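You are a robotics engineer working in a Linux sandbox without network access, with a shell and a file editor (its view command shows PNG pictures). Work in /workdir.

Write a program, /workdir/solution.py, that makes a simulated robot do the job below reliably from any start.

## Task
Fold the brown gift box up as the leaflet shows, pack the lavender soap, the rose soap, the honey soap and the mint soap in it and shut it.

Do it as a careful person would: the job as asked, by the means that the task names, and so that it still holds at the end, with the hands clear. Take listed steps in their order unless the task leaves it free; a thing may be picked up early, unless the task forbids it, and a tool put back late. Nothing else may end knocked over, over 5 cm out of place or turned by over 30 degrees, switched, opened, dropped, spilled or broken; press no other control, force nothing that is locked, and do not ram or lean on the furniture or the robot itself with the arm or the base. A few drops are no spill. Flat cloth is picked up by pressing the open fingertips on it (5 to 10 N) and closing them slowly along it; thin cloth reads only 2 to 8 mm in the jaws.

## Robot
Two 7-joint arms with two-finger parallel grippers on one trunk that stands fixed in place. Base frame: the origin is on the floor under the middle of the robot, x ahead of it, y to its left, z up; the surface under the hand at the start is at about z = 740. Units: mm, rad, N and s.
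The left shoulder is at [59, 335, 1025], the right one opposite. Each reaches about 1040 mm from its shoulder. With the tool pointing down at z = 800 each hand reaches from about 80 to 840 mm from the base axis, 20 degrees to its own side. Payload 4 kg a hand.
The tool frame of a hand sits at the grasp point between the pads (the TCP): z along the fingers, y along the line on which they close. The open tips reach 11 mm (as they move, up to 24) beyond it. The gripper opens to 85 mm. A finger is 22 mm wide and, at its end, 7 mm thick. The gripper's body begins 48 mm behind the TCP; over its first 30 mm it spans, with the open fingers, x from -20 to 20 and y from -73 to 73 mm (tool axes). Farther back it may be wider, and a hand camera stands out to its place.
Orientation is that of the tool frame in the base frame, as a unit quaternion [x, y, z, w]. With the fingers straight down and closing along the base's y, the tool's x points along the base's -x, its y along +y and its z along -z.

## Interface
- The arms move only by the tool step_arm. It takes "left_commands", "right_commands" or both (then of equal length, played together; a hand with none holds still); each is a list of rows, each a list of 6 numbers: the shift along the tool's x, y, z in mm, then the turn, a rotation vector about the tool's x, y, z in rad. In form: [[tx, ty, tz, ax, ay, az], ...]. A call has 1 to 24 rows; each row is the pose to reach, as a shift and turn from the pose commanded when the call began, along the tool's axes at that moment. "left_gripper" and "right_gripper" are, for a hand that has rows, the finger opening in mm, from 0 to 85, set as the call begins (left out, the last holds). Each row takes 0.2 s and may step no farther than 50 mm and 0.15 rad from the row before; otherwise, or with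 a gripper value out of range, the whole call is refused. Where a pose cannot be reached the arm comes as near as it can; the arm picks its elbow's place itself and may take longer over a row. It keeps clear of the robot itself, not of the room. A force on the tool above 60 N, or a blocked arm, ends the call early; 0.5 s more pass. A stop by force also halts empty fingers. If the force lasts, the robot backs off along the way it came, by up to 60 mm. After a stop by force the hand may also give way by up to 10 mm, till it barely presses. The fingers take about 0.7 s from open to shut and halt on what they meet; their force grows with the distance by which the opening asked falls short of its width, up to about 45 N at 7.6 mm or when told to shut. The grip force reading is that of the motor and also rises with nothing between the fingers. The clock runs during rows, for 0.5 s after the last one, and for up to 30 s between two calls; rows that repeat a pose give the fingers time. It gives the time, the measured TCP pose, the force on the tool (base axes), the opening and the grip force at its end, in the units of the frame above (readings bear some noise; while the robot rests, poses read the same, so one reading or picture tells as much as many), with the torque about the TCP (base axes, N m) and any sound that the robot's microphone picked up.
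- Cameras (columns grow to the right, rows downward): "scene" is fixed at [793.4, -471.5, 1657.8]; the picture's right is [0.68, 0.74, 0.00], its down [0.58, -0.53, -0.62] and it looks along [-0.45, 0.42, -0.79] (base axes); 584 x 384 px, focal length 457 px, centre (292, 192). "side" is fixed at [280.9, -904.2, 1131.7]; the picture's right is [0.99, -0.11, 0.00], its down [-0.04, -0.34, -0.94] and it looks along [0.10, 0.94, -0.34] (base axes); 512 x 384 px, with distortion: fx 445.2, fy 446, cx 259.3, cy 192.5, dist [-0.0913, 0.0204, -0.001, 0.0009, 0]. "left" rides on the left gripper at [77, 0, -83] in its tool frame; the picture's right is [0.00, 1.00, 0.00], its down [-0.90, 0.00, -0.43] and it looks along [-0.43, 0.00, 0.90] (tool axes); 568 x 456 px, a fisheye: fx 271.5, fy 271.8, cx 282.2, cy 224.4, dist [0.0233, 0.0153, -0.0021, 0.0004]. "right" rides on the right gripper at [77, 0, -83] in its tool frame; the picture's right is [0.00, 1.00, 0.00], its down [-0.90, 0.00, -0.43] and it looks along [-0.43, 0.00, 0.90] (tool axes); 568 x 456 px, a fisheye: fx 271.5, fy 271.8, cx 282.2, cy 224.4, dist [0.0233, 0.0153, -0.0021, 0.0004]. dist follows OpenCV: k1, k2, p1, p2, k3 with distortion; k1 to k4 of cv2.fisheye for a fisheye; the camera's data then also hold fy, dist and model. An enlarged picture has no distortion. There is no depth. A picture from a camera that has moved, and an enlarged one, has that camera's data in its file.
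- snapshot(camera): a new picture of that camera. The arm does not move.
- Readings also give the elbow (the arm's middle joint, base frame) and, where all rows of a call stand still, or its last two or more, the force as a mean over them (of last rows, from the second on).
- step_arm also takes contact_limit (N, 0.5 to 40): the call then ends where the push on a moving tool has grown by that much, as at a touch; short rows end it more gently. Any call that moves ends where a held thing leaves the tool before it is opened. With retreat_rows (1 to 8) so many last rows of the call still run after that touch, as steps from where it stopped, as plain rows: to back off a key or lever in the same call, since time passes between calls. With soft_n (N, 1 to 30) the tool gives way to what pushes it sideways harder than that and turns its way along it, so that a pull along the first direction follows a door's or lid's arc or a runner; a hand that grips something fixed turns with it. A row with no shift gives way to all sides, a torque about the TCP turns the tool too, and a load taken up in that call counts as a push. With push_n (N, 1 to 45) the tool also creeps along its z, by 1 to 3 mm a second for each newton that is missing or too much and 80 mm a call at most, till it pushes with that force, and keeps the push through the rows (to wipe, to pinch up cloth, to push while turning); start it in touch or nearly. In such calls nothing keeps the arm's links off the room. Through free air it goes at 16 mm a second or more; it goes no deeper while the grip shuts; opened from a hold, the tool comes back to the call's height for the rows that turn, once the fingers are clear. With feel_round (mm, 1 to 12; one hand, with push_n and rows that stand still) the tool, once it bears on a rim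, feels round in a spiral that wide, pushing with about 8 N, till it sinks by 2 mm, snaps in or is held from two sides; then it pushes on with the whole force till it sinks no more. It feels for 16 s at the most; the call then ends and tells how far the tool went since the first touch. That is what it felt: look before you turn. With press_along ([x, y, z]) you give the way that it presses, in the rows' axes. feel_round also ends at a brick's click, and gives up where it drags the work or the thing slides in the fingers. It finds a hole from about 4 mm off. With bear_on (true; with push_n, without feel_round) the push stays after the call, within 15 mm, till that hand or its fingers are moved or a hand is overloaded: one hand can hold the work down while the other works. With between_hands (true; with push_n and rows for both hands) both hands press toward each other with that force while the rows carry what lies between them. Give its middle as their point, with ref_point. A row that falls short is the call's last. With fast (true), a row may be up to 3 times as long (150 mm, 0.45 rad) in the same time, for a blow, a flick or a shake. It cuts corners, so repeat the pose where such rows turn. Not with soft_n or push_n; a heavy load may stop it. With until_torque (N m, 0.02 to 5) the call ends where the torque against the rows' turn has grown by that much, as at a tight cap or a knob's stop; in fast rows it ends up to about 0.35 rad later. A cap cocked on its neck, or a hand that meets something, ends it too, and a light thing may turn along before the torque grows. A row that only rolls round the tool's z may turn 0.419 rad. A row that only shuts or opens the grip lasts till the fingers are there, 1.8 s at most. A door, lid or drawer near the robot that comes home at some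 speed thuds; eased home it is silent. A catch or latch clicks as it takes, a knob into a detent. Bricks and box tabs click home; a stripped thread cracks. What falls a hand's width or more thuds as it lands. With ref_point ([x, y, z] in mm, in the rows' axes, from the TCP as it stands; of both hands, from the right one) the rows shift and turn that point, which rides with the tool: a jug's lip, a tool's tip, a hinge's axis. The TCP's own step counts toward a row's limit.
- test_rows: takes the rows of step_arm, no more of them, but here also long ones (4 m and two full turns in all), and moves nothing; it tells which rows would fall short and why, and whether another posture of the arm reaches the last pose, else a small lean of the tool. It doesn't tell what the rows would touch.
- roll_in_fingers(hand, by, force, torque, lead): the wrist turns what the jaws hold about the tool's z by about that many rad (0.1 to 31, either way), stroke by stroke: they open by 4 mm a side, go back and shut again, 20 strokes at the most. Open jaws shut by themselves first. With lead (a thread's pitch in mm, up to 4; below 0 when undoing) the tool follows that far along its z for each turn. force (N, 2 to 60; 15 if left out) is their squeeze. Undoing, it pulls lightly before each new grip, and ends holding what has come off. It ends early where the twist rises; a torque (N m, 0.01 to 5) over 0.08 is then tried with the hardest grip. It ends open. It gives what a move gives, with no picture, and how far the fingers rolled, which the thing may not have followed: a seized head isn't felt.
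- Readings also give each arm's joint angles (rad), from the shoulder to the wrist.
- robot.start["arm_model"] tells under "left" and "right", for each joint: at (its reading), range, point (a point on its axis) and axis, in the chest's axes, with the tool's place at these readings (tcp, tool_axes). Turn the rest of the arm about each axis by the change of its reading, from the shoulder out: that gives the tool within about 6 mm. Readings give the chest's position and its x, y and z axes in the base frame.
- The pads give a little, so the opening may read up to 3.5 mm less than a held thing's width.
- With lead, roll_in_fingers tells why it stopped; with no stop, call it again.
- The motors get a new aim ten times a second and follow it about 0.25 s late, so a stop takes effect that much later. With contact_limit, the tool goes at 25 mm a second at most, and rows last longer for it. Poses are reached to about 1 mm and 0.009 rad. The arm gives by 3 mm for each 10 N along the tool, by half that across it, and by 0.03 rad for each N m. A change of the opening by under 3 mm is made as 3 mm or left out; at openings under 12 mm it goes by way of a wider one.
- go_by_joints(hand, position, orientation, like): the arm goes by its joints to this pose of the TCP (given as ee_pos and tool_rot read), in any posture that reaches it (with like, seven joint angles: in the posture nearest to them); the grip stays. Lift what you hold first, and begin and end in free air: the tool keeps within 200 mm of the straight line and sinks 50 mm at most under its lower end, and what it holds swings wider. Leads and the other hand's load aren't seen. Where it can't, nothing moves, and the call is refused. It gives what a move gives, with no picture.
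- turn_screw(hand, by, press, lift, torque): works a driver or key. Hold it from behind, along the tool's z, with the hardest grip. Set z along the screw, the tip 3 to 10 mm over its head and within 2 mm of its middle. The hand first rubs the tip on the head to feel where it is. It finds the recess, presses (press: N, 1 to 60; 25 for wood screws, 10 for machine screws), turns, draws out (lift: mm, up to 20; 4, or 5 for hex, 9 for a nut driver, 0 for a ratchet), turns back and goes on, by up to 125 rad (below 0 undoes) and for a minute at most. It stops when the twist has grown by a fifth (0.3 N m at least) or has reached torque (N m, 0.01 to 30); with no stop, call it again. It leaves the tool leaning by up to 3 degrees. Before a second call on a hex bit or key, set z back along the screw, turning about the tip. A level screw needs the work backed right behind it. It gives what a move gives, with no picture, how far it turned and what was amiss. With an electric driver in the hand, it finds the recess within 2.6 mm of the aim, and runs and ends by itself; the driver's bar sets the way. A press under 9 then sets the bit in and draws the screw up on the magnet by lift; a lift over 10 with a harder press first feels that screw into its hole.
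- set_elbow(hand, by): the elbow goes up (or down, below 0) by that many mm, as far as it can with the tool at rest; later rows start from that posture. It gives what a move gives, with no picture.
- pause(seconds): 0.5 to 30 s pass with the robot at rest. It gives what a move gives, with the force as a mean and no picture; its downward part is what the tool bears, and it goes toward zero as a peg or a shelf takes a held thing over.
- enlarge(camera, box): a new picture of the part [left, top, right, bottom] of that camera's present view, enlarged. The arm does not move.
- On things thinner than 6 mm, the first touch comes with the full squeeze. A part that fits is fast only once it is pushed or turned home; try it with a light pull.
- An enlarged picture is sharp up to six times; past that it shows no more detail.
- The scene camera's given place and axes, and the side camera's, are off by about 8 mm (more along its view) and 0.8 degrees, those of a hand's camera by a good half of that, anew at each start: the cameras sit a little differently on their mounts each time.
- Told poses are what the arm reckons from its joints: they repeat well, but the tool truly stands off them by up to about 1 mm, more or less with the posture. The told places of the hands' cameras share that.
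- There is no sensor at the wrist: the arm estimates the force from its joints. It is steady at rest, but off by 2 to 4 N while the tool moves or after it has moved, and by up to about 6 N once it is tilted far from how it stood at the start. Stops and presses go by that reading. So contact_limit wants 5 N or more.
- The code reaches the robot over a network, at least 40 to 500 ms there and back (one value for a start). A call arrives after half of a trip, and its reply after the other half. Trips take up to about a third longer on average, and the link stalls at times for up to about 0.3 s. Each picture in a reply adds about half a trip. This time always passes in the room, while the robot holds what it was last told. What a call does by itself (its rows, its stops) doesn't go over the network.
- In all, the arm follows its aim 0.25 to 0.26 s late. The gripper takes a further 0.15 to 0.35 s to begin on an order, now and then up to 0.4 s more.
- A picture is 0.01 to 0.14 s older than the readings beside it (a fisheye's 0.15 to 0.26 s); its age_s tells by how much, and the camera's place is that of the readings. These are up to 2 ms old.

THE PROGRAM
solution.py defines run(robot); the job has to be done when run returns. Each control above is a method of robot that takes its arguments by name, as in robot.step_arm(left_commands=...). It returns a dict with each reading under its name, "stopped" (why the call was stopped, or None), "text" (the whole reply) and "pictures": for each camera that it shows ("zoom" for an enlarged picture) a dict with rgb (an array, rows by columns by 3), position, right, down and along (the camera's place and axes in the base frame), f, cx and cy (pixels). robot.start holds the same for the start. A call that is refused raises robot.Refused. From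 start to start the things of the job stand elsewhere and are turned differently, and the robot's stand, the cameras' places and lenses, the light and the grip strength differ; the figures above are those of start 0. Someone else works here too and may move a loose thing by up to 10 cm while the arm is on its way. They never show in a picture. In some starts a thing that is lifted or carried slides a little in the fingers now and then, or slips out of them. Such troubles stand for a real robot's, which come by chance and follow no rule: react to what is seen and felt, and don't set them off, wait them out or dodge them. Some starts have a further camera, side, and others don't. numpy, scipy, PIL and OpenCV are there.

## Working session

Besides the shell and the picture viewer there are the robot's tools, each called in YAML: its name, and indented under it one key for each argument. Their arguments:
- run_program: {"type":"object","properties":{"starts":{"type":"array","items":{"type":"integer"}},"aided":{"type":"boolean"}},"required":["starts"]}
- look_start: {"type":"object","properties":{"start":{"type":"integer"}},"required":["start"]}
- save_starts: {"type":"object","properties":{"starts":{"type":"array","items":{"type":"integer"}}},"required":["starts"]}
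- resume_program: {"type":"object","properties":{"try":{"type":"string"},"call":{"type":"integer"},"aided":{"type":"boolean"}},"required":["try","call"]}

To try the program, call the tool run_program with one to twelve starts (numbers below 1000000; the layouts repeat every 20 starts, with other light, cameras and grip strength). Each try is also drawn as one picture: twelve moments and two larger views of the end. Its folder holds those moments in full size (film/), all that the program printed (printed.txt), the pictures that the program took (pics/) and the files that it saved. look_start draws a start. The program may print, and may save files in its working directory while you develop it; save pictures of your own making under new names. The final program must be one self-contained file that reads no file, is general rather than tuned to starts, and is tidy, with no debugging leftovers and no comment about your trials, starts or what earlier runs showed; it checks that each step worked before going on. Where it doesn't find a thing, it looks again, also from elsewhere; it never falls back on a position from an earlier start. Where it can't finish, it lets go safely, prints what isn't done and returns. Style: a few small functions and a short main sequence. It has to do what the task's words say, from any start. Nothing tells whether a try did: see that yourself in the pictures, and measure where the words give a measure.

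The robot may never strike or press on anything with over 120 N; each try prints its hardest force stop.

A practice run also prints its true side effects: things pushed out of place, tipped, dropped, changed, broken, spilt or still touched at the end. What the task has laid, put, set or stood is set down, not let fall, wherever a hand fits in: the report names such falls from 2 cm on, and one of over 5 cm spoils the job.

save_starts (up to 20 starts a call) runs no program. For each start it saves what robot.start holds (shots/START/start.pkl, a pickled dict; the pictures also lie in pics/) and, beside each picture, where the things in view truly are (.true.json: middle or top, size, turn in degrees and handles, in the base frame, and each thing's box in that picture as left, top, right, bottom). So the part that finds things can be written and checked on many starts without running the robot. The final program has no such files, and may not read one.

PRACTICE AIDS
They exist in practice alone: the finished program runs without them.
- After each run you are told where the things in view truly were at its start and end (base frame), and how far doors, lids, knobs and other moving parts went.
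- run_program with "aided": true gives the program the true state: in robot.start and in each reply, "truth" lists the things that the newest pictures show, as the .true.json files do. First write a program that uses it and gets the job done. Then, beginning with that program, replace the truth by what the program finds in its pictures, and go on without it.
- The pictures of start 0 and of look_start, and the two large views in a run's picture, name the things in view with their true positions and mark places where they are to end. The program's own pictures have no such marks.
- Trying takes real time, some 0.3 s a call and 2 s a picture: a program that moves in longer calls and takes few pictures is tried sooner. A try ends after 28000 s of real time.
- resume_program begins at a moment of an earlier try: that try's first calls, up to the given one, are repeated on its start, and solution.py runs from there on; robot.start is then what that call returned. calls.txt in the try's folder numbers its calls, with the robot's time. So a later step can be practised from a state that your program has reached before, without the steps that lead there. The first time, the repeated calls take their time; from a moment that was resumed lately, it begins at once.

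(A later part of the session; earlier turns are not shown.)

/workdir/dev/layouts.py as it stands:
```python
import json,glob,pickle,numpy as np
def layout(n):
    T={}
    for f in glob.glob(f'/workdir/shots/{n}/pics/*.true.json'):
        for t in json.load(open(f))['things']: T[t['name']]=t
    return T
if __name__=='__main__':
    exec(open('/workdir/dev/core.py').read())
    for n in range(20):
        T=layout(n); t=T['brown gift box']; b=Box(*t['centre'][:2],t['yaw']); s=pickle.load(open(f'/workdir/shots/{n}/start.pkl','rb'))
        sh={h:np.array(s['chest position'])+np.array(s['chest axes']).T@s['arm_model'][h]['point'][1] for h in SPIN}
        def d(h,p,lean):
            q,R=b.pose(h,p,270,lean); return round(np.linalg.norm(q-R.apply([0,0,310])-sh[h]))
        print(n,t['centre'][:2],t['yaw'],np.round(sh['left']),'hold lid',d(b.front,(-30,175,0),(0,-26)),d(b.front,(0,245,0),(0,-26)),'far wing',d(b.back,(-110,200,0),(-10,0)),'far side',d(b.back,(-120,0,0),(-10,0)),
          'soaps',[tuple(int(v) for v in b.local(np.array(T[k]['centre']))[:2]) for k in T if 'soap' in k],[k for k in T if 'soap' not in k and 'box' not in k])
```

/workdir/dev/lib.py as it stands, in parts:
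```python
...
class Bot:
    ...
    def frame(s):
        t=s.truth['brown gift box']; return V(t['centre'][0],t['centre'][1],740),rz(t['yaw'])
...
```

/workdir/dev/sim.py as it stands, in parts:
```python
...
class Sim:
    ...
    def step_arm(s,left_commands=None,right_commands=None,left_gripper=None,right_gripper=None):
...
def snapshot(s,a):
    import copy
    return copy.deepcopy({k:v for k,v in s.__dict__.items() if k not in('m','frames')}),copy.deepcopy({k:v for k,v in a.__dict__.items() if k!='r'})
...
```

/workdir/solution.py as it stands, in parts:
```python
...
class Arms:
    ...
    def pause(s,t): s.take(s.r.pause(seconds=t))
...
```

```bash
cd /workdir && head -42 runs/031_start0/printed.txt | cut -c1-150
```

```text
227s bite Rbe=74 Lbe=73 bw=-0 lid=0 Rw=0 Lw=0 flap=-0 | 461.0 103.0 176.0  F [ 7. -8. 29.] [-2. 18.  6.] 
229s lift Rbe=74 Lbe=73 bw=-0 lid=0 Rw=0 Lw=0 flap=43 | 463.0 104.0 176.0  F [ 7. -9. 29.] [ 2. 14.  8.] 
231s rel Rbe=74 Lbe=73 bw=-0 lid=0 Rw=0 Lw=0 flap=18 | 463.0 104.0 176.0  F [ 7. -9. 29.] [-1. -2. -1.] 
235s over Rbe=74 Lbe=73 bw=-0 lid=0 Rw=0 Lw=0 flap=99 | 463.0 104.0 176.0  F [ 6. -7. 28.] [-0.  2. -1.] 
238s done Rbe=74 Lbe=73 bw=-0 lid=0 Rw=0 Lw=0 flap=48 | 463.0 104.0 176.0  F [ 6. -7. 28.] [-2. -1. -1.] 
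249s bite Rbe=74 Lbe=73 bw=-0 lid=0 Rw=-0 Lw=0 flap=48 | 468.0 103.0 176.0  F [ 1. -1. 24.] [12.  1.  4.] 
251s lift Rbe=74 Lbe=73 bw=-0 lid=0 Rw=40 Lw=0 flap=48 | 469.0 102.0 177.0  F [-1.  1. 23.] [ 9. -1.  1.] 
253s rel Rbe=74 Lbe=73 bw=-0 lid=0 Rw=16 Lw=0 flap=48 | 469.0 102.0 177.0  F [-1.  1. 23.] [-1. -3. -2.] 
259s over Rbe=74 Lbe=73 bw=-0 lid=0 Rw=159 Lw=0 flap=48 | 468.0 102.0 177.0  F [-1.  1. 23.] [0. 1. 4.] 
272s done Rbe=74 Lbe=73 bw=-0 lid=0 Rw=95 Lw=0 flap=48 | 468.0 102.0 177.0  F [-1.  1. 23.] [-1.  0. -1.] 
285s bite Rbe=74 Lbe=73 bw=-0 lid=0 Rw=95 Lw=2 flap=48 | 466.0 101.0 176.0  F [ 8. -5. 28.] [-17.  -1.  -1.] 
288s lift Rbe=74 Lbe=73 bw=-0 lid=0 Rw=95 Lw=49 flap=48 | 466.0 101.0 176.0  F [ 8. -5. 29.] [-12.   1.   3.] 
290s rel Rbe=74 Lbe=73 bw=-0 lid=0 Rw=95 Lw=21 flap=48 | 466.0 101.0 176.0  F [ 7. -5. 28.] [-1. -2.  2.] 
296s over Rbe=74 Lbe=73 bw=-0 lid=0 Rw=95 Lw=164 flap=48 | 466.0 101.0 176.0  F [ 8. -5. 28.] [-5. -4.  2.] 
308s done Rbe=74 Lbe=73 bw=-0 lid=0 Rw=95 Lw=98 flap=48 | 466.0 101.0 176.0  F [ 7. -4. 28.] [-2. -1. -2.] 
323s swept Rbe=136 Lbe=73 bw=0 lid=0? Rw=95 Lw=98? flap=48? | 467.0 102.0 176.0  F [ 7. -2. 26.] [-2. -2. -1.] 
325s pinch Rbe=169 Lbe=73 bw=0 lid=0? Rw=95 Lw=98? flap=48? | 467.0 102.0 176.0  F [ 7. -2. 26.] [-3. -1. -2.] 
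333s ear Rbe=100 Lbe=73 bw=0 lid=0? Rw=95 Lw=98? flap=48? | 467.0 102.0 176.0  F [ 7. -2. 27.] [-0. -1. -2.] 
340s swept Rbe=100 Lbe=133 bw=0 lid=0? Rw=95? Lw=98 flap=48? | 467.0 102.0 176.0  F [ 7. -2. 26.] [ 1. -2. -2.] 
342s pinch Rbe=100 Lbe=167 bw=0 lid=0? Rw=95? Lw=98 flap=48? | 467.0 102.0 176.0  F [ 7. -2. 26.] [ 0. -3. -2.] 
349s ear Rbe=100 Lbe=101 bw=0 lid=0? Rw=95? Lw=98 flap=48? | 468.0 102.0 177.0  F [ 6. -2. 26.] [-0. -3.  0.] 
362s wall4.5 Rbe=100 Lbe=100 bw=0? lid=2 Rw=95? Lw=98? flap=48 | 468.0 102.0 177.0  F [ 7. -3. 31.] [-2. -1. -2.] 
363s wall15 Rbe=100 Lbe=100 bw=0? lid=7 Rw=95? Lw=98? flap=49 | 468.0 102.0 177.0  F [ 7. -3. 31.] [-1. -1. -1.] 
365s wall30 Rbe=100 Lbe=100 bw=0? lid=13 Rw=95? Lw=98? flap=56 | 468.0 102.0 177.0  F [ 7. -3. 31.] [-2. -1. -3.] 
366s wall45 Rbe=100 Lbe=100 bw=0? lid=19 Rw=95? Lw=98? flap=59 | 468.0 102.0 177.0  F [ 7. -3. 30.] [-2.  1.  0.] 
368s wall60 Rbe=100 Lbe=100 bw=0? lid=24 Rw=95? Lw=98? flap=59 | 468.0 102.0 177.0  F [ 7. -3. 30.] [-1. -0. -2.] 
370s wall75 Rbe=100 Lbe=100 bw=0? lid=29 Rw=95? Lw=98? flap=63 | 468.0 102.0 177.0  F [ 7. -3. 30.] [-0. -0. -1.] 
372s wall88 Rbe=100 Lbe=100 bw=0? lid=35 Rw=95? Lw=98? flap=64 | 468.0 102.0 177.0  F [ 7. -3. 31.] [-1. -2. -0.] 
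382s rest Rbe=100 Lbe=100 bw=16 lid=35? Rw=95? Lw=98? flap=48 | 468.0 102.0 177.0  F [ 7. -3. 31.] [-1. -1. -3.] 
40.0 17.4
400s lavender Rbe=100 Lbe=100 bw=16 lid=14? Rw=95? Lw=98? flap=48 | 468.0 103.0 177.0  F [-0. -2.  2.] [ 1. -1. -3.] 
[29.2 34.6 12. ]
40.0 17.2
421s honey Rbe=100 Lbe=100 bw=16 lid=14? Rw=95? Lw=98 flap=48? | 468.0 103.0 177.0  F [-0. -1.  2.] [-1. -2. -2.] 
[-28.7  32.5  12. ]
40.0 16.9
441s rose Rbe=100 Lbe=100 bw=16 lid=14? Rw=95? Lw=98? flap=48 | 468.0 103.0 177.0  F [-1. -1.  2.] [ 0. -2. -2.] 
[ 29.4 -25.5  12. ]
40.0 17.2
463s mint Rbe=100 Lbe=100 bw=16 lid=14? Rw=95? Lw=98 flap=48? | 468.0 103.0 177.0  F [ 1. -0.  1.] [-2. -2.  0.] 
[-28.7 -25.5  12. ]
478s grab Rbe=100 Lbe=100 bw=16 lid=14? Rw=95 Lw=98? flap=48? | 469.0 102.0 177.0  F [ 3. -2. 10.] [-0. -2. -2.] 
```

View /workdir/runs/031_start0/film.png

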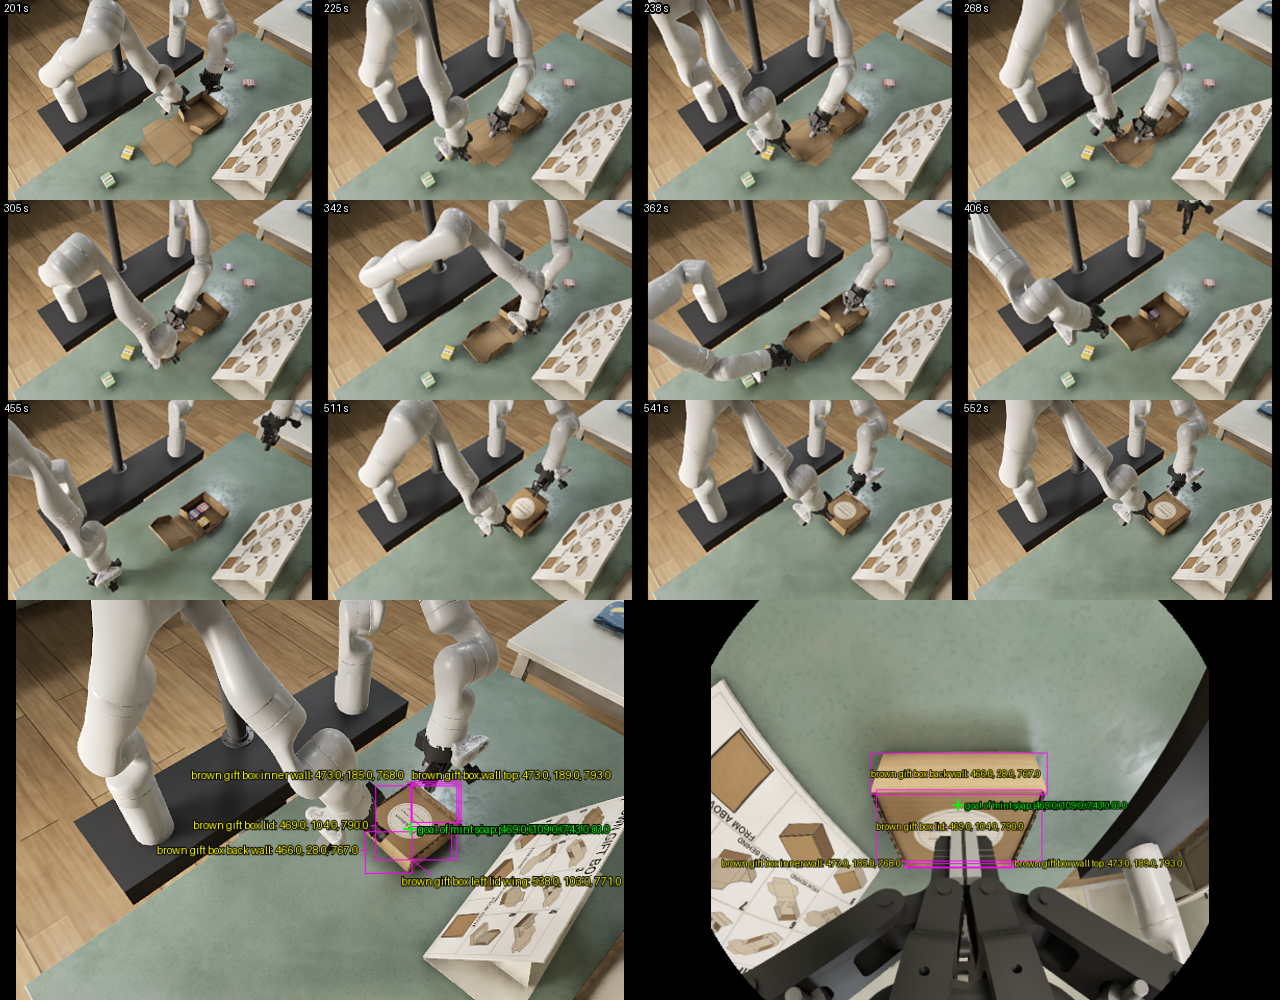

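```bash
cd /workdir && cat dev/geom.py dev/tops.py; python - <<'E'
import pickle,numpy as np
s=pickle.load(open('shots/3/start.pkl','rb'))
for k,v in s.items():
    if k=='pictures':
        for c,p in v.items(): print(c,{a:(b.shape if a=='rgb' else b) for a,b in p.items()})
    elif k=='arm_model': print(v['left'])
    elif k!='text': print(k,v)
E
```

```text
import json,glob,pickle,numpy as np
from collections import defaultdict
acc=defaultdict(lambda: defaultdict(list))
for s in range(20):
    d={}
    for f in sorted(glob.glob(f'shots/{s}/pics/*.true.json')):
        for t in json.load(open(f))['things']: d[t['name']]=t
    b=d['brown gift box']; c=np.array(b['centre']); a=np.radians(b['yaw'])
    R=np.array([[np.cos(a),-np.sin(a),0],[np.sin(a),np.cos(a),0],[0,0,1]])
    for n,t in d.items():
        if 'pivot' in t:
            acc[n]['c'].append(R.T@(np.array(t['centre'])-c)); acc[n]['p'].append(R.T@(np.array(t['pivot'])-c)); acc[n]['a'].append(R.T@np.array(t['axis']))
            if 'handles' in t: acc[n]['h'].append(R.T@(np.array(t['handles'][0])-c))
            acc[n]['so'].append(t['shut_open'])
        if 'top' in t: acc[n]['c'].append(R.T@(np.array(t['top'])-c))
for n,v in acc.items():
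    print(n, len(v['c']), {k:np.round(np.mean(x,0),1).tolist() for k,x in v.items()}, 'sd',np.round(np.std(v['c'],0),1))
import pickle,numpy as np,cv2
from layouts import layout
out=[]
for n in range(20):
    s=pickle.load(open(f'/workdir/shots/{n}/start.pkl','rb')); p=s['pictures']['scene']
    if n==0: print({k:{a:(b if a!='rgb' else b.shape) for a,b in v.items()} for k,v in s['pictures'].items()})
    X,Y=np.meshgrid(np.arange(1000,100,-3.5),np.arange(630,-630,-3.5),indexing='ij'); P=np.stack([X,Y,0*X+740],-1)-p['position']
    z=P@p['along']; u=P@p['right']/z*p['f']+p['cx']; v=P@p['down']/z*p['f']+p['cy']
    im=cv2.remap(p['rgb'],u.astype('f4'),v.astype('f4'),cv2.INTER_LINEAR)
    for x in(200,300,700): cv2.line(im,(0,int((1000-x)/3.5)),(360,int((1000-x)/3.5)),(255,0,0),1)
    cv2.putText(im,str(n),(4,16),0,.6,(255,255,0),2); out.append(im)
cv2.imwrite('/workdir/pics/t.png',np.vstack([np.hstack(out[i:i+5]) for i in range(0,20,5)])[...,::-1])
stopped None
time 0.0
left_ee_pos [437.4, 143.5, 1058.9]
left_tool_rot [0.001, 1.0, 0.0, 0.001]
left_ft_force [0.0, 0.0, 0.0]
left_ft_torque [0.0, 0.0, 0.0]
left_finger_gap 85.1
left_grip_force 0.1
left_joint angles [0.058, 0.319, -0.553, 1.485, 0.169, 1.384, 2.522]
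left_elbow [189.0, 328.9, 1425.0]
right_ee_pos [480.8, -254.1, 994.3]
right_tool_rot [0.0, 1.0, 0.0, 0.0]
right_ft_force [0.0, 0.0, 0.0]
right_ft_torque [0.0, 0.0, 0.0]
right_finger_gap 85.1
right_grip_force 0.2
right_joint angles [-0.436, 0.483, -0.922, 1.607, 0.401, 1.251, 2.583]
right_elbow [230.0, -418.1, 1400.0]
chest position [0.1, -0.0, 1024.8]
chest axes [[1.0, 0.0, 0.0], [0.0, 1.0, 0.0], [0.0, 0.0, 1.0]]
scene {'position': array([ 186.6,  791.4, 1379.5]), 'right': array([-0.9153, -0.4028,  0.    ]), 'down': array([-0.2302,  0.523 , -0.8207]), 'along': array([ 0.3306, -0.7512, -0.5714]), 'f': 486.4, 'cx': 292.0, 'cy': 192.0, 'age_s': 0.044, 'rgb': (384, 584, 3)}
right {'position': array([ 404.3, -253.6, 1077.1]), 'right': array([-3.e-04,  1.e+00,  4.e-04]), 'down': array([9.020e-01, 2.000e-04, 4.317e-01]), 'along': array([ 4.317e-01,  4.000e-04, -9.020e-01]), 'f': 271.5, 'cx': 282.2, 'cy': 224.4, 'fy': 271.8, 'dist': array([ 0.0233,  0.0153, -0.0021,  0.0004]), 'model': 'fisheye', 'age_s': 0.248, 'rgb': (456, 568, 3)}
left {'position': array([ 360.8,  143.3, 1142. ]), 'right': array([1.e-03, 1.e+00, 3.e-04]), 'down': array([ 0.9016, -0.001 ,  0.4325]), 'along': array([ 4.325e-01, -2.000e-04, -9.016e-01]), 'f': 271.5, 'cx': 282.2, 'cy': 224.4, 'fy': 271.8, 'dist': array([ 0.0233,  0.0153, -0.0021,  0.0004]), 'model': 'fisheye', 'age_s': 0.186, 'rgb': (456, 568, 3)}
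side {'position': array([ 308.5, -912.8, 1118.5]), 'right': array([ 0.9714, -0.2375,  0.    ]), 'down': array([-0.0759, -0.3103, -0.9476]), 'along': array([ 0.225 ,  0.9205, -0.3194]), 'f': 471.3, 'cx': 259.3, 'cy': 192.5, 'fy': 472.0, 'dist': array([-0.0913,  0.0204, -0.001 ,  0.0009,  0.    ]), 'model': 'radial', 'age_s': 0.04, 'rgb': (384, 512, 3)}
{'at': [0.05829, 0.31905, -0.55362, 1.48528, 0.16982, 1.38335, 2.5227], 'range': [[-3.05433, 3.05433], [-2.19911, 2.19911], [-3.05433, 3.05433], [0.03491, 2.53073], [-3.05433, 3.05433], [-2.04204, 2.04204], [-3.05433, 3.05433]], 'point': [[60.0, 330.0, -128.4], [60.3, 335.4, 0.0], [126.6, 337.9, 199.8], [188.9, 328.8, 400.6], [352.1, 204.5, 363.1], [436.7, 143.8, 343.6], [437.0, 143.7, 176.1]], 'axis': [[0.0, 0.0, -1.0], [0.0583, 0.9983, 0.0], [0.3131, -0.0183, 0.9495], [0.5479, 0.8201, -0.1649], [0.7997, -0.5714, -0.1847], [0.5816, 0.8135, 0.0013], [0.0021, 0.0001, -1.0]], 'slides': [False, False, False, False, False, False, False], 'tcp': [437.3, 143.7, 34.1], 'tool_axes': [[-1.0, 0.0018, -0.0021], [0.0018, 1.0, 0.0001], [0.0021, 0.0001, -1.0]]}
```

```bash
cd /workdir && cat > dev/tops2.py <<'E'
import pickle,numpy as np,cv2
def project(p,P):
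    d=P-p['position']; x,y,z=d@p['right'],d@p['down'],d@p['along']; r=np.hypot(x,y)+1e-9
    if p.get('model')=='fisheye':
        t=np.arctan2(r,z); k=p['dist']; s=t*(1+k[0]*t**2+k[1]*t**4+k[2]*t**6+k[3]*t**8)/r
    else: s=1/np.maximum(z,1e-3)
    return p['cx']+p['f']*x*s,p['cy']+p.get('fy',p['f'])*y*s
out=[]
for n in range(20):
    s=pickle.load(open(f'/workdir/shots/{n}/start.pkl','rb'))
    X,Y=np.meshgrid(np.arange(1000,150,-3.),np.arange(600,-600,-3.),indexing='ij'); P=np.stack([X,Y,0*X+740],-1)
    p=s['pictures']['scene']; u,v=project(p,P); im=cv2.remap(p['rgb'],u.astype('f4'),v.astype('f4'),cv2.INTER_LINEAR)
    for h in('left','right'):
        p=s['pictures'][h]; u,v=project(p,P); w=cv2.remap(p['rgb'],u.astype('f4'),v.astype('f4'),cv2.INTER_LINEAR)
        ok=(w.max(-1)>70)&(v<290)&((Y>0)==(h=='left'))&(v>0); im[ok]=w[ok]
    for x in(300,500,700): cv2.line(im,(0,int((1000-x)/3)),(12,int((1000-x)/3)),(255,0,0),1)
    cv2.putText(im,str(n),(4,16),0,.6,(255,255,0),2); out.append(im)
cv2.imwrite('/workdir/pics/t.png',np.vstack([np.hstack(out[i:i+5]) for i in range(0,20,5)])[...,::-1])
E
python dev/tops.py >/dev/null; python - <<'E'
import sys; sys.path.insert(0,'dev')
from layouts import layout
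for n in range(20):
    T=layout(n); t=T['brown gift box']; print(n,t['centre'][:2],t['yaw'],[tuple(int(v) for v in T[k]['centre'][:2]) for k in T if 'soap' in k])
E
```

```text
0 [520.0, 71.0] 173.0 [(348, 447), (494, 432), (382, -273), (422, -401)]
1 [503.0, 82.0] -172.0 [(442, 359), (673, 315), (557, -333), (441, -329)]
2 [564.0, 49.0] 170.0 [(472, 324), (670, 374), (702, -354), (427, -371)]
3 [459.0, 27.0] 171.0 [(440, 362), (589, 426), (530, -395), (639, -420)]
4 [556.0, 10.0] 174.0 [(439, 338), (466, 245), (452, -376), (638, -446)]
5 [415.0, -32.0] -180.0 [(271, 276), (588, 214), (330, -494), (606, -413)]
6 [440.0, -4.0] -163.0 [(424, 295), (564, 238), (482, -421), (274, -300)]
7 [605.0, -7.0] -170.0 [(536, 240), (635, 290), (372, -317), (662, -406)]
8 [385.0, -134.0] -27.0 [(480, 421), (416, 284), (659, -374), (360, -416)]
9 [612.0, 56.0] 162.0 [(653, 399), (527, 395), (818, -217), (422, -303)]
10 [571.0, 63.0] 158.0 [(626, 404), (476, 404), (535, -335), (666, -197)]
11 [498.0, 64.0] 149.0 [(391, 308), (676, 339), (471, -337), (581, -333)]
12 [536.0, 161.0] 155.0 [(744, 315), (519, 398), (411, -236), (518, -228)]
13 [482.0, -54.0] -24.0 [(387, 183), (428, 266), (572, -320), (562, -434)]
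14 [522.0, -46.0] -153.0 [(425, 223), (581, 341), (481, -369), (359, -236)]
15 [514.0, 32.0] 161.0 [(544, 355), (594, 277), (460, -353), (566, -305)]
16 [474.0, -105.0] -179.0 [(479, 298), (357, 176), (631, -426), (338, -472)]
17 [426.0, 122.0] -149.0 [(615, 269), (492, 351), (493, -303), (321, -193)]
18 [413.0, 78.0] -158.0 [(425, 364), (547, 316), (543, -346), (410, -332)]
19 [454.0, -37.0] -1.0 [(537, 391), (655, 178), (474, -376), (349, -314)]
```

View /workdir/pics/t.png

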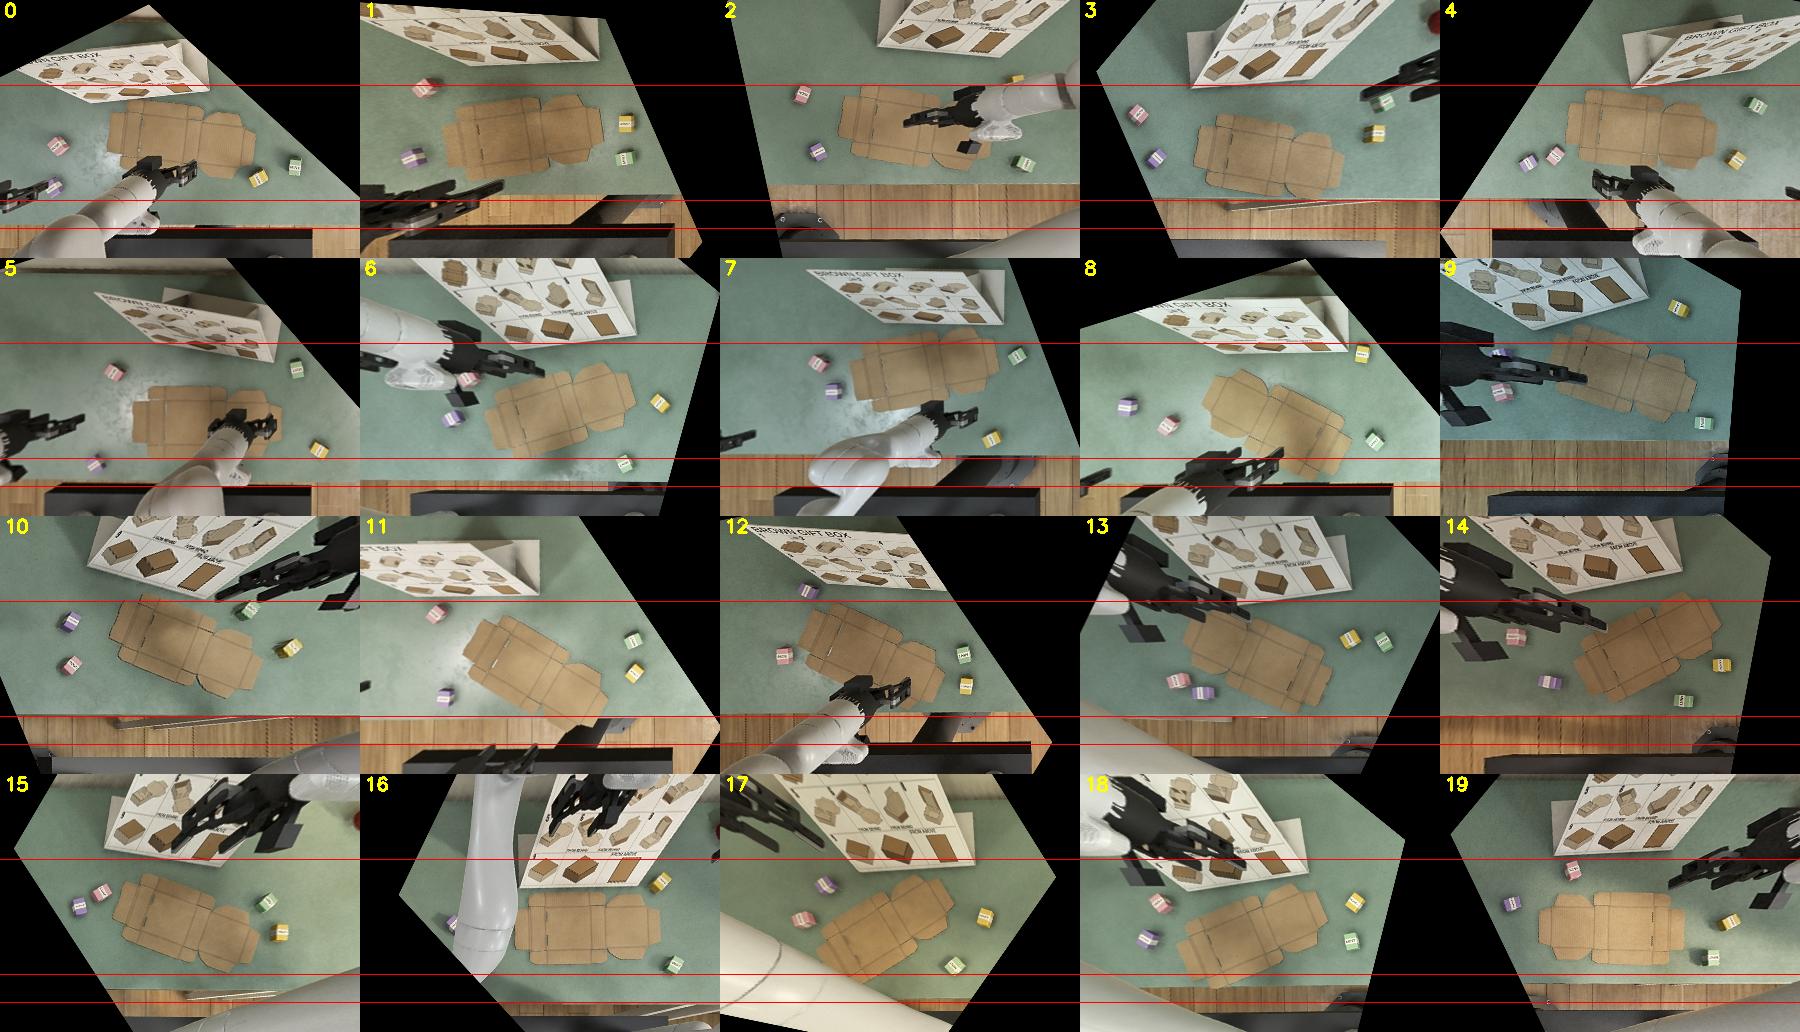

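```bash
cd /workdir && for n in 025 026 028; do echo == $n; cut -c1-170 runs/${n}_start0/printed.txt | head -24; done; grep -h "left the tool" -r runs/*/printed.txt | head -3 | cut -c1-400; grep -h "short" -r runs/*/printed.txt | head -3 | cut -c1-400
```

```text
== 025
160s grip Rs=76 Ls=69? Rfe=71 Lfe=72 fw=0 top=-0 in=-0 | 458.0 103.0 176.0  F [1. 0. 1.] [ 0. -1.  3.] 
162s tip Rs=73 Ls=69? Rfe=71 Lfe=72 fw=0 top=-0 in=-0 | 458.0 106.0 177.0 tilt 6 F [1. 0. 1.] [-1. -2. -1.] 
163s under Rs=73 Ls=69? Rfe=71 Lfe=72 fw=0 top=-0 in=-0 | 458.0 106.0 177.0 tilt 6 F [ 1. -0.  2.] [-1. -2. -1.] 
165s down Rs=72 Ls=69? Rfe=71 Lfe=72 fw=9 top=5 in=4 | 460.0 103.0 176.0 tilt 2 F [ 1. -1.  2.] [ 0.  2. 17.] 
169s up Rs=70 Ls=69? Rfe=82 Lfe=81 fw=70 top=7 in=6 | 460.0 103.0 176.0  F [ 1. -1.  2.] [-1. -0. 15.] 
170s square Rs=90 Ls=69 Rfe=88 Lfe=81 fw=71 top=6 in=6 | 460.0 103.0 176.0  F [ 0. -1.  2.] [ 1.  2. 19.] 
173s (-12, 86, 0) Rs=90 Ls=69 Rfe=90 Lfe=98 fw=91 top=23 in=13 | 460.0 103.0 176.0  F [-3. -5.  2.] [ 1.  1. 19.] 
175s (-36, 54, 0) Rs=90 Ls=86 Rfe=90 Lfe=114 fw=91 top=75 in=13 | 460.0 103.0 176.0  F [-1. -4.  6.] [ 1.  1. 18.] 
176s (-46, 36, 0) Rs=90 Ls=92 Rfe=91 Lfe=111 fw=91 top=87 in=12 | 460.0 103.0 176.0  F [  2. -10.  30.] [ 0.  1. 16.] 
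   NOTE ['stops so far: 1, the hardest at 61 N', 'stopped in row 4 (left hand): the force on the tool passed its limit at 61 N (the readings are from after the stop); the
178s (-37, 19, 0) Rs=90 Ls=91 Rfe=90 Lfe=101 fw=90 top=88 in=14 | 461.0 103.0 176.0  F [-1. -3.  5.] [-0. -0. -2.] 
   NOTE ['stops so far: 1, the hardest at 61 N'] None
180s (-27, 16, -3) Rs=90 Ls=90 Rfe=90 Lfe=90 fw=90 top=97 in=61 | 461.0 105.0 176.0  F [-0.  3.  6.] [-1. -4. -2.] 
   NOTE ['stops so far: 1, the hardest at 61 N'] None
181s (-18, 16, -5) Rs=90 Ls=90 Rfe=90 Lfe=90 fw=89 top=96 in=64 | 461.0 109.0 177.0  F [2. 9. 7.] [-4. -9. -2.] 
   NOTE ['stops so far: 1, the hardest at 61 N'] None
182s (-10, 16, -5) Rs=90 Ls=90 Rfe=90 Lfe=90 fw=89 top=96 in=64 | 461.0 113.0 178.0  F [ 4. 15.  7.] [ -5. -17.  -6.] 
   NOTE ['stops so far: 1, the hardest at 61 N'] None
185s back Rs=90 Ls=79 Rfe=87 Lfe=78 fw=50 top=54 in=33 | 461.0 104.0 176.0  F [-0. -1.  3.] [-0. -1.  2.] 
== 026
177s (-38, 48, 0) [ 0.5 36.4 51.7] Rs=90 Ls=91 Rfe=90 Lfe=112 fw=91 top=86 in=10 | 460.0 103.0 176.0  F [ 0. -5.  9.] [ 1.  1. 17.] 
178s (-38, 54, 0) [ 1.5 37.8 54.6] Rs=90 Ls=88 Rfe=90 Lfe=95 fw=89 top=82 in=9 | 460.0 103.0 176.0  F [ 1. -1.  4.] [ 0.  0. 17.] 
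179s (-38, 48, 0) [ 1.5 37.5 50.5] Rs=90 Ls=89 Rfe=90 Lfe=94 fw=88 top=90 in=10 | 460.0 103.0 176.0  F [ 3. -1.  6.] [ 1.  1. 16.] 
180s (-38, 54, 0) [ 0.7 37.2 55.3] Rs=90 Ls=88 Rfe=89 Lfe=89 fw=86 top=84 in=8 | 460.0 103.0 176.0  F [-1.  0.  3.] [ 0.  1. 16.] 
181s (-38, 48, 0) [ 0.7 37.5 50.3] Rs=90 Ls=89 Rfe=89 Lfe=89 fw=87 top=92 in=8 | 460.0 103.0 176.0  F [-1.  0.  5.] [ 0.  1. 15.] 
182s (-38, 54, 0) [ 0.8 37.1 55.2] Rs=90 Ls=88 Rfe=89 Lfe=89 fw=86 top=86 in=8 | 460.0 103.0 176.0  F [0. 1. 3.] [ 1.  1. 16.] 
183s (-42, 42, 0) [ 0.4 40.9 44.3] Rs=90 Ls=90 Rfe=91 Lfe=92 fw=89 top=97 in=14 | 460.0 103.0 176.0  F [-1. -1.  7.] [-0. -1. 16.] 
184s (-46, 34, 0) [ 0.2 45.5 36.8] Rs=90 Ls=90 Rfe=90 Lfe=91 fw=89 top=97 in=22 | 460.0 103.0 176.0  F [-1. -0.  6.] [ 0.  1. 16.] 
186s (-37, 16, 0) [ 0.8 37.9 18. ] Rs=90 Ls=90 Rfe=90 Lfe=90 fw=89 top=97 in=52 | 460.0 103.0 176.0  F [-1.  2.  5.] [-0. -0. 15.] 
186s (-30, 12, -3) [ 1.  31.5 13.8] Rs=90 Ls=90 Rfe=90 Lfe=90 fw=89 top=97 in=62 | 460.0 104.0 176.0  F [0. 4. 5.] [ 0. -0. 15.] 
188s (-24, 16, -5) [ 2.2 27.4 15.3] Rs=90 Ls=90 Rfe=90 Lfe=90 fw=89 top=96 in=63 | 459.0 107.0 177.0  F [1. 5. 2.] [-0. -7. 13.] 
189s (-18, 20, -5) [ 2.3 22.9 19.6] Rs=90 Ls=90 Rfe=90 Lfe=90 fw=89 top=96 in=63 | 459.0 110.0 178.0  F [1. 9. 3.] [-1. -6. 11.] 
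190s (-12, 24, -5) [ 2.4 18.5 23.8] Rs=90 Ls=90 Rfe=90 Lfe=90 fw=89 top=96 in=64 | 458.0 112.0 179.0  F [ 3. 11.  2.] [ -3. -11.  10.] 
191s (-6, 26, -5) [ 3.  15.2 26.1] Rs=90 Ls=90 Rfe=90 Lfe=90 fw=89 top=96 in=64 | 458.0 115.0 179.0  F [ 3. 14.  3.] [ -6. -15.   6.] 
192s (0, 26, -5) [ 3.6 11.6 27. ] Rs=90 Ls=90 Rfe=90 Lfe=90 fw=89 top=96 in=64 | 457.0 118.0 180.0  F [ 5. 18.  4.] [ -5. -18.   8.] 
195s (-30, 90, 0) [ 0.3 29.2 89.7] Rs=90 Ls=79 Rfe=87 Lfe=78 fw=50 top=56 in=36 | 459.0 106.0 176.0  F [ 1. -0.  1.] [ 0. -5. 13.] 
197s end Rs=90 Ls=79 Rfe=87 Lfe=78 fw=50 top=56 in=36 | 459.0 105.0 176.0  F [ 1. -0.  1.] [-0. -3. 12.] 
[{'name': 'brown gift box', 'centre': [459.0, 105.0, 742.0], 'size': [153.0, 163.0, 3.0], 'yaw': 176.0, 'tilt': 0, 'foot_top_z': [740.0, 743.0]}, {'name': 'lavender soap'
== 028
189s side fw=89 top=96 in=64 | 459.0 106.0 177.0  F [-3.  1.  4.] [-0. -1. 13.] 
191s 12 [32.6 27.  11.4] fw=89 top=85 in=79 | 457.0 107.0 178.0  F [ 1. 13.  2.] [ -3. -19.   8.] 
192s 16 [33.  23.7 11.8] fw=89 top=73 in=100 | 457.0 104.0 178.0  F [ 1. 15.  2.] [ -3. -20.   8.] 
192s 19 [32.8 21.  11.9] fw=90 top=72 in=108 | 458.0 101.0 178.0  F [ 0. 16.  3.] [ -2. -22.   9.] 
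193s 22 [33.1 20.9 12.2] fw=90 top=73 in=107 | 458.0 101.0 178.0  F [ 2. 20.  1.] [ -3. -25.   6.] 
194s 25 [34.1 20.7 12.4] fw=90 top=73 in=107 | 457.0 102.0 179.0  F [ 3. 25.  1.] [ -4. -29.   6.] 
195s 28 [34.2 20.5 12.7] fw=90 top=74 in=107 | 457.0 102.0 179.0  F [ 5. 30. -0.] [ -5. -33.   5.] 
196s 31 [34.5 20.5 12.7] fw=90 top=74 in=106 | 457.0 102.0 179.0  F [ 6. 35. -0.] [ -6. -38.   3.] 
199s off fw=90 top=77 in=102 | 459.0 102.0 177.0  F [-1. -2.  2.] [-1.  2. 14.] 
203s end fw=90 top=78 in=101 | 460.0 103.0 176.0  F [-0. -1.  3.] [-2. -1. 12.] 
   NOTE ['stopped in row 6 (left hand): the held thing left the tool; the commanded pose is now the measured one']
   NOTE ['stopped in row 1 (left hand): the held thing left the tool; the commanded pose is now the measured one']
   NOTE ['stopped in row 3 (left hand): the held thing left the tool; the commanded pose is now the measured one'] stopped in row 3 (left hand): the held thing left the tool; the commanded pose is now the measured one
   NOTE ['right hand out of reach, approached as far as the arm can: row 4 (row 4: joint 4 at its end (1 is at the shoulder); short by 8.0 mm and 0.07 rad)'] None
   NOTE ['right hand out of reach, approached as far as the arm can: row 3 (row 3: joint 4 at its end (1 is at the shoulder); short by 8.0 mm and 0.035 rad)'] None
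   NOTE ['right hand out of reach, approached as far as the arm can: row 1 (row 1: joint 6 at its end (1 is at the shoulder); short by 5.0 mm and 0.035 rad)'] None
```

```bash
cd /workdir && python - <<'E'
import pickle,numpy as np,cv2
s=pickle.load(open('shots/0/start.pkl','rb'))
ims=[cv2.resize(s['pictures'][c]['rgb'],None,fx=1.5,fy=1.5)[:576,:800] for c in('side','scene')]
ims=[np.pad(i,((0,576-i.shape[0]),(0,0),(0,0))) for i in ims]
cv2.imwrite('pics/t.png',np.hstack(ims)[...,::-1])
E
```

```text
(no output)
```

View /workdir/pics/t.png

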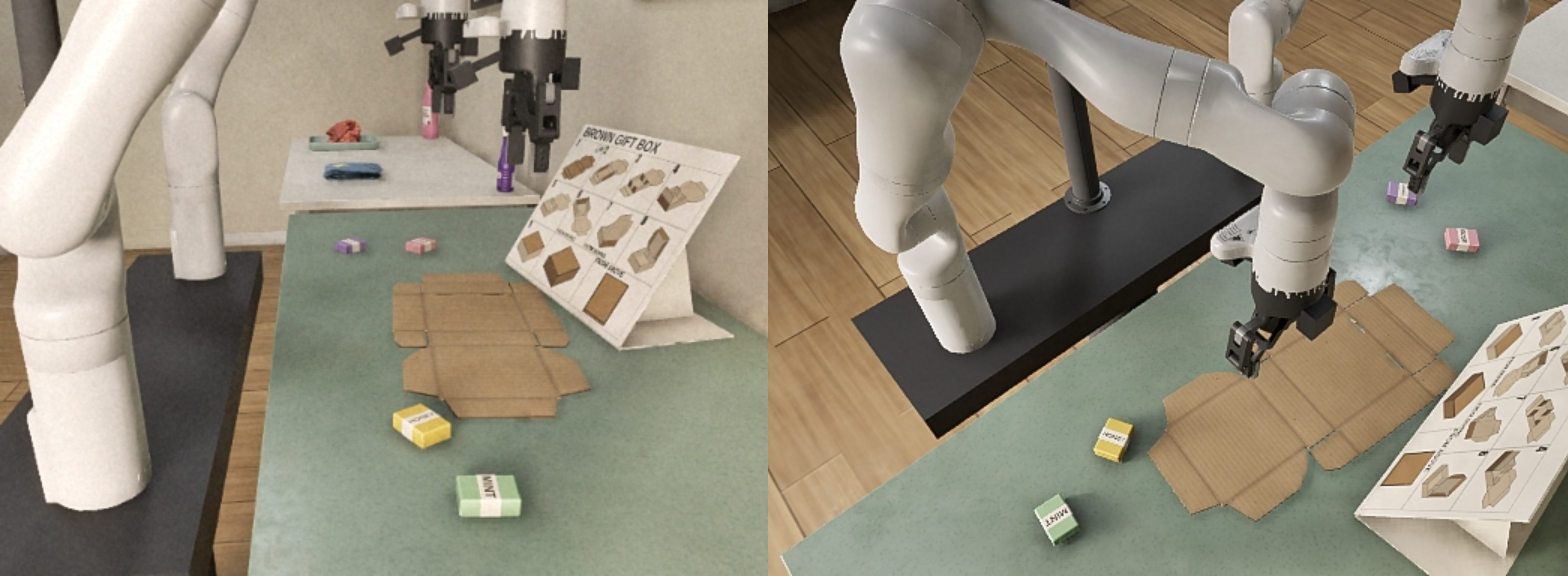

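```bash
cd /workdir && mkdir -p src && cat > src/p1.py <<'E'
"""Fold the flat gift box, pack the four soaps in it and shut it.

Lengths are in mm and angles in degrees. The box's own frame has its origin on the table under the
middle of the bottom panel, x towards the robot, y towards the lid and z up.
"""
import re

import cv2
import numpy as np
from scipy.ndimage import distance_transform_edt, map_coordinates
from scipy.optimize import least_squares
from scipy.spatial.transform import Rotation

TABLE = 740.0
UP = np.array([0.0, 0.0, 1.0])
SPIN = {"left": 1, "right": -1}  # the side of each hand, and the way that its wrist unwinds
NEAR, FAR = 1, -1  # the two sides of the box, as seen from the robot


class Failed(Exception):
    """A step did not work."""


# ---------------------------------------------------------------- the arms

def cos_sin(angle):
    return np.array([np.cos(np.radians(angle)), np.sin(np.radians(angle))])


def tip_reach(gap):
    """How far the fingertips reach beyond the TCP at this opening."""
    return np.sqrt(57.5 ** 2 - (gap / 2 - 5.5) ** 2) - 33


def attitude(hand, turn, tilt=(0, 0, 0)):
    """Fingers down; the camera faces the robot at turn 0 and the hand's own side at turn 270."""
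    spun = Rotation.from_euler("z", SPIN[hand] * turn, degrees=True)
    return Rotation.from_rotvec(tilt) * spun * Rotation.from_quat([0, 1, 0, 0])


def turn_and_tilt(hand, rotation):
    """The inverse of attitude."""
    fingers = rotation.apply(UP)
    axis = np.cross(fingers, UP)
    sine = np.linalg.norm(axis) + 1e-12
    tilt = axis / sine * np.arctan2(sine, -fingers[2])
    x, y, _ = (Rotation.from_rotvec(-tilt) * rotation).apply([-1, 0, 0])
    return (SPIN[hand] * np.degrees(np.arctan2(y, x)) + 30) % 360 - 30, tilt


def upright(hand, x, y, height, turn=270):
    return np.array([x, y, TABLE + height]), attitude(hand, turn)


class Arms:
    """Moves the hands through poses (position, rotation) of the base frame."""

    def __init__(self, robot):
        self.robot = robot
        self.reading = robot.start
        self.aim = {hand: self.pose(hand) for hand in SPIN}
        self.clicks = 0
        self.mount = {hand: np.zeros(6) for hand in SPIN}  # how each camera is off its told place

    def pose(self, hand):
        return np.array(self.reading[hand + "_ee_pos"]), Rotation.from_quat(self.reading[hand + "_tool_rot"])

    def push(self, hand):
        """How hard the hand bears down."""
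        return self.reading[hand + "_ft_force"][2]

    def gap(self, hand):
        return self.reading[hand + "_finger_gap"]

    def rows(self, hand, way, step):
        """Cut a way into poses that lie a step apart at the most."""
        poses = []
        for (p0, r0), (p1, r1) in zip([self.aim[hand], *way], way):
            (a0, t0), (a1, t1) = turn_and_tilt(hand, r0), turn_and_tilt(hand, r1)
            swing = np.radians(abs(a1 - a0)) + np.linalg.norm(t1 - t0)
            count = int(max(np.linalg.norm(p1 - p0) / step, swing / 0.14) - 1e-6) + 1
            poses += [(p0 + (p1 - p0) * u, attitude(hand, a0 + (a1 - a0) * u, t0 + (t1 - t0) * u))
                      for u in np.arange(1, count + 1) / count]
        return poses

    def play(self, rows, options):
        for hand, poses in rows.items():
            p0, r0 = self.aim[hand]
            options[hand + "_commands"] = [np.r_[r0.inv().apply(p - p0), (r0.inv() * r).as_rotvec()].tolist()
                                           for p, r in poses]
        self.reading = self.robot.step_arm(**options)
        self.clicks += self.reading["text"].count("click")
        for hand in SPIN:
            if self.reading["stopped"] or hand + " hand out of reach" in self.reading["text"]:
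                self.aim[hand] = self.pose(hand)
            elif hand in rows:
                self.aim[hand] = rows[hand][-1]
        return self.reading["stopped"]

    def move(self, ways, step=40, grip=None, **limits):
        """Move one hand or both along their ways; Failed is raised where they meet something hard."""
        rows = {hand: self.rows(hand, way, step) for hand, way in ways.items()}
        count = max(map(len, rows.values()))
        rows = {hand: poses + poses[-1:] * (count - len(poses)) for hand, poses in rows.items()}
        idle = {hand: [aim] for hand, aim in self.aim.items() if hand not in ways}
        for first in range(0, count, 24):
            options = {hand + "_gripper": float(grip) for hand in ways if grip is not None and not first}
            stop = self.play({hand: poses[first:first + 24] for hand, poses in rows.items()}, options | limits)
            if stop and "left the tool" not in stop:
                raise Failed(stop)
            if stop:  # card that slips off the fingers stops both arms: take up both ways again
                done = first + int(re.search(r"row (\d+)", stop)[1]) - 1
                if idle:
                    self.move(idle, 8)
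                return self.move({hand: poses[done:] for hand, poses in rows.items()}, step, **limits)

    def go(self, hand, *way, **options):
        self.move({hand: list(way)}, **options)

    def grip(self, hand, gap, pose=None, rows=3):
        self.go(hand, *[pose or self.aim[hand]] * rows, grip=gap)

    def above(self, hand, height=110):
        """The hand's pose, raised to this height if it is lower."""
        (x, y, z), rotation = self.aim[hand]
        return np.array([x, y, max(z, TABLE + height)]), rotation

    def wait(self, seconds):
        self.robot.pause(seconds=seconds)

    def picture(self, hand):
        return self.robot.snapshot(camera=hand)["pictures"][hand] | {"hand": hand}


E
cat > dev/r1.py <<'E'
import pickle
def run(robot):
    a=Arms(robot); log=[]
    for y,z,turn in((190,280,0),(190,280,180),(300,300,270)):
        a.move({h:[upright(h,470,SPIN[h]*y,z,turn)] for h in SPIN})
        for h in SPIN:
            rep=robot.snapshot(camera=h); log.append((rep['pictures'][h]|{'hand':h},rep.get('truth')))
            (p,R),(q,S)=a.pose(h),a.aim[h]
            print(turn,h[0],np.round(p-q,1),np.round((R*S.inv()).as_rotvec()*1e3),np.round(a.reading[h+'_joint angles'],1)[[3,5,6]] if turn!=180 else '',end='; ')
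    pickle.dump(log,open('log.pkl','wb'))
E
cat src/p1.py dev/r1.py > solution.py
```

```text
(no output)
```

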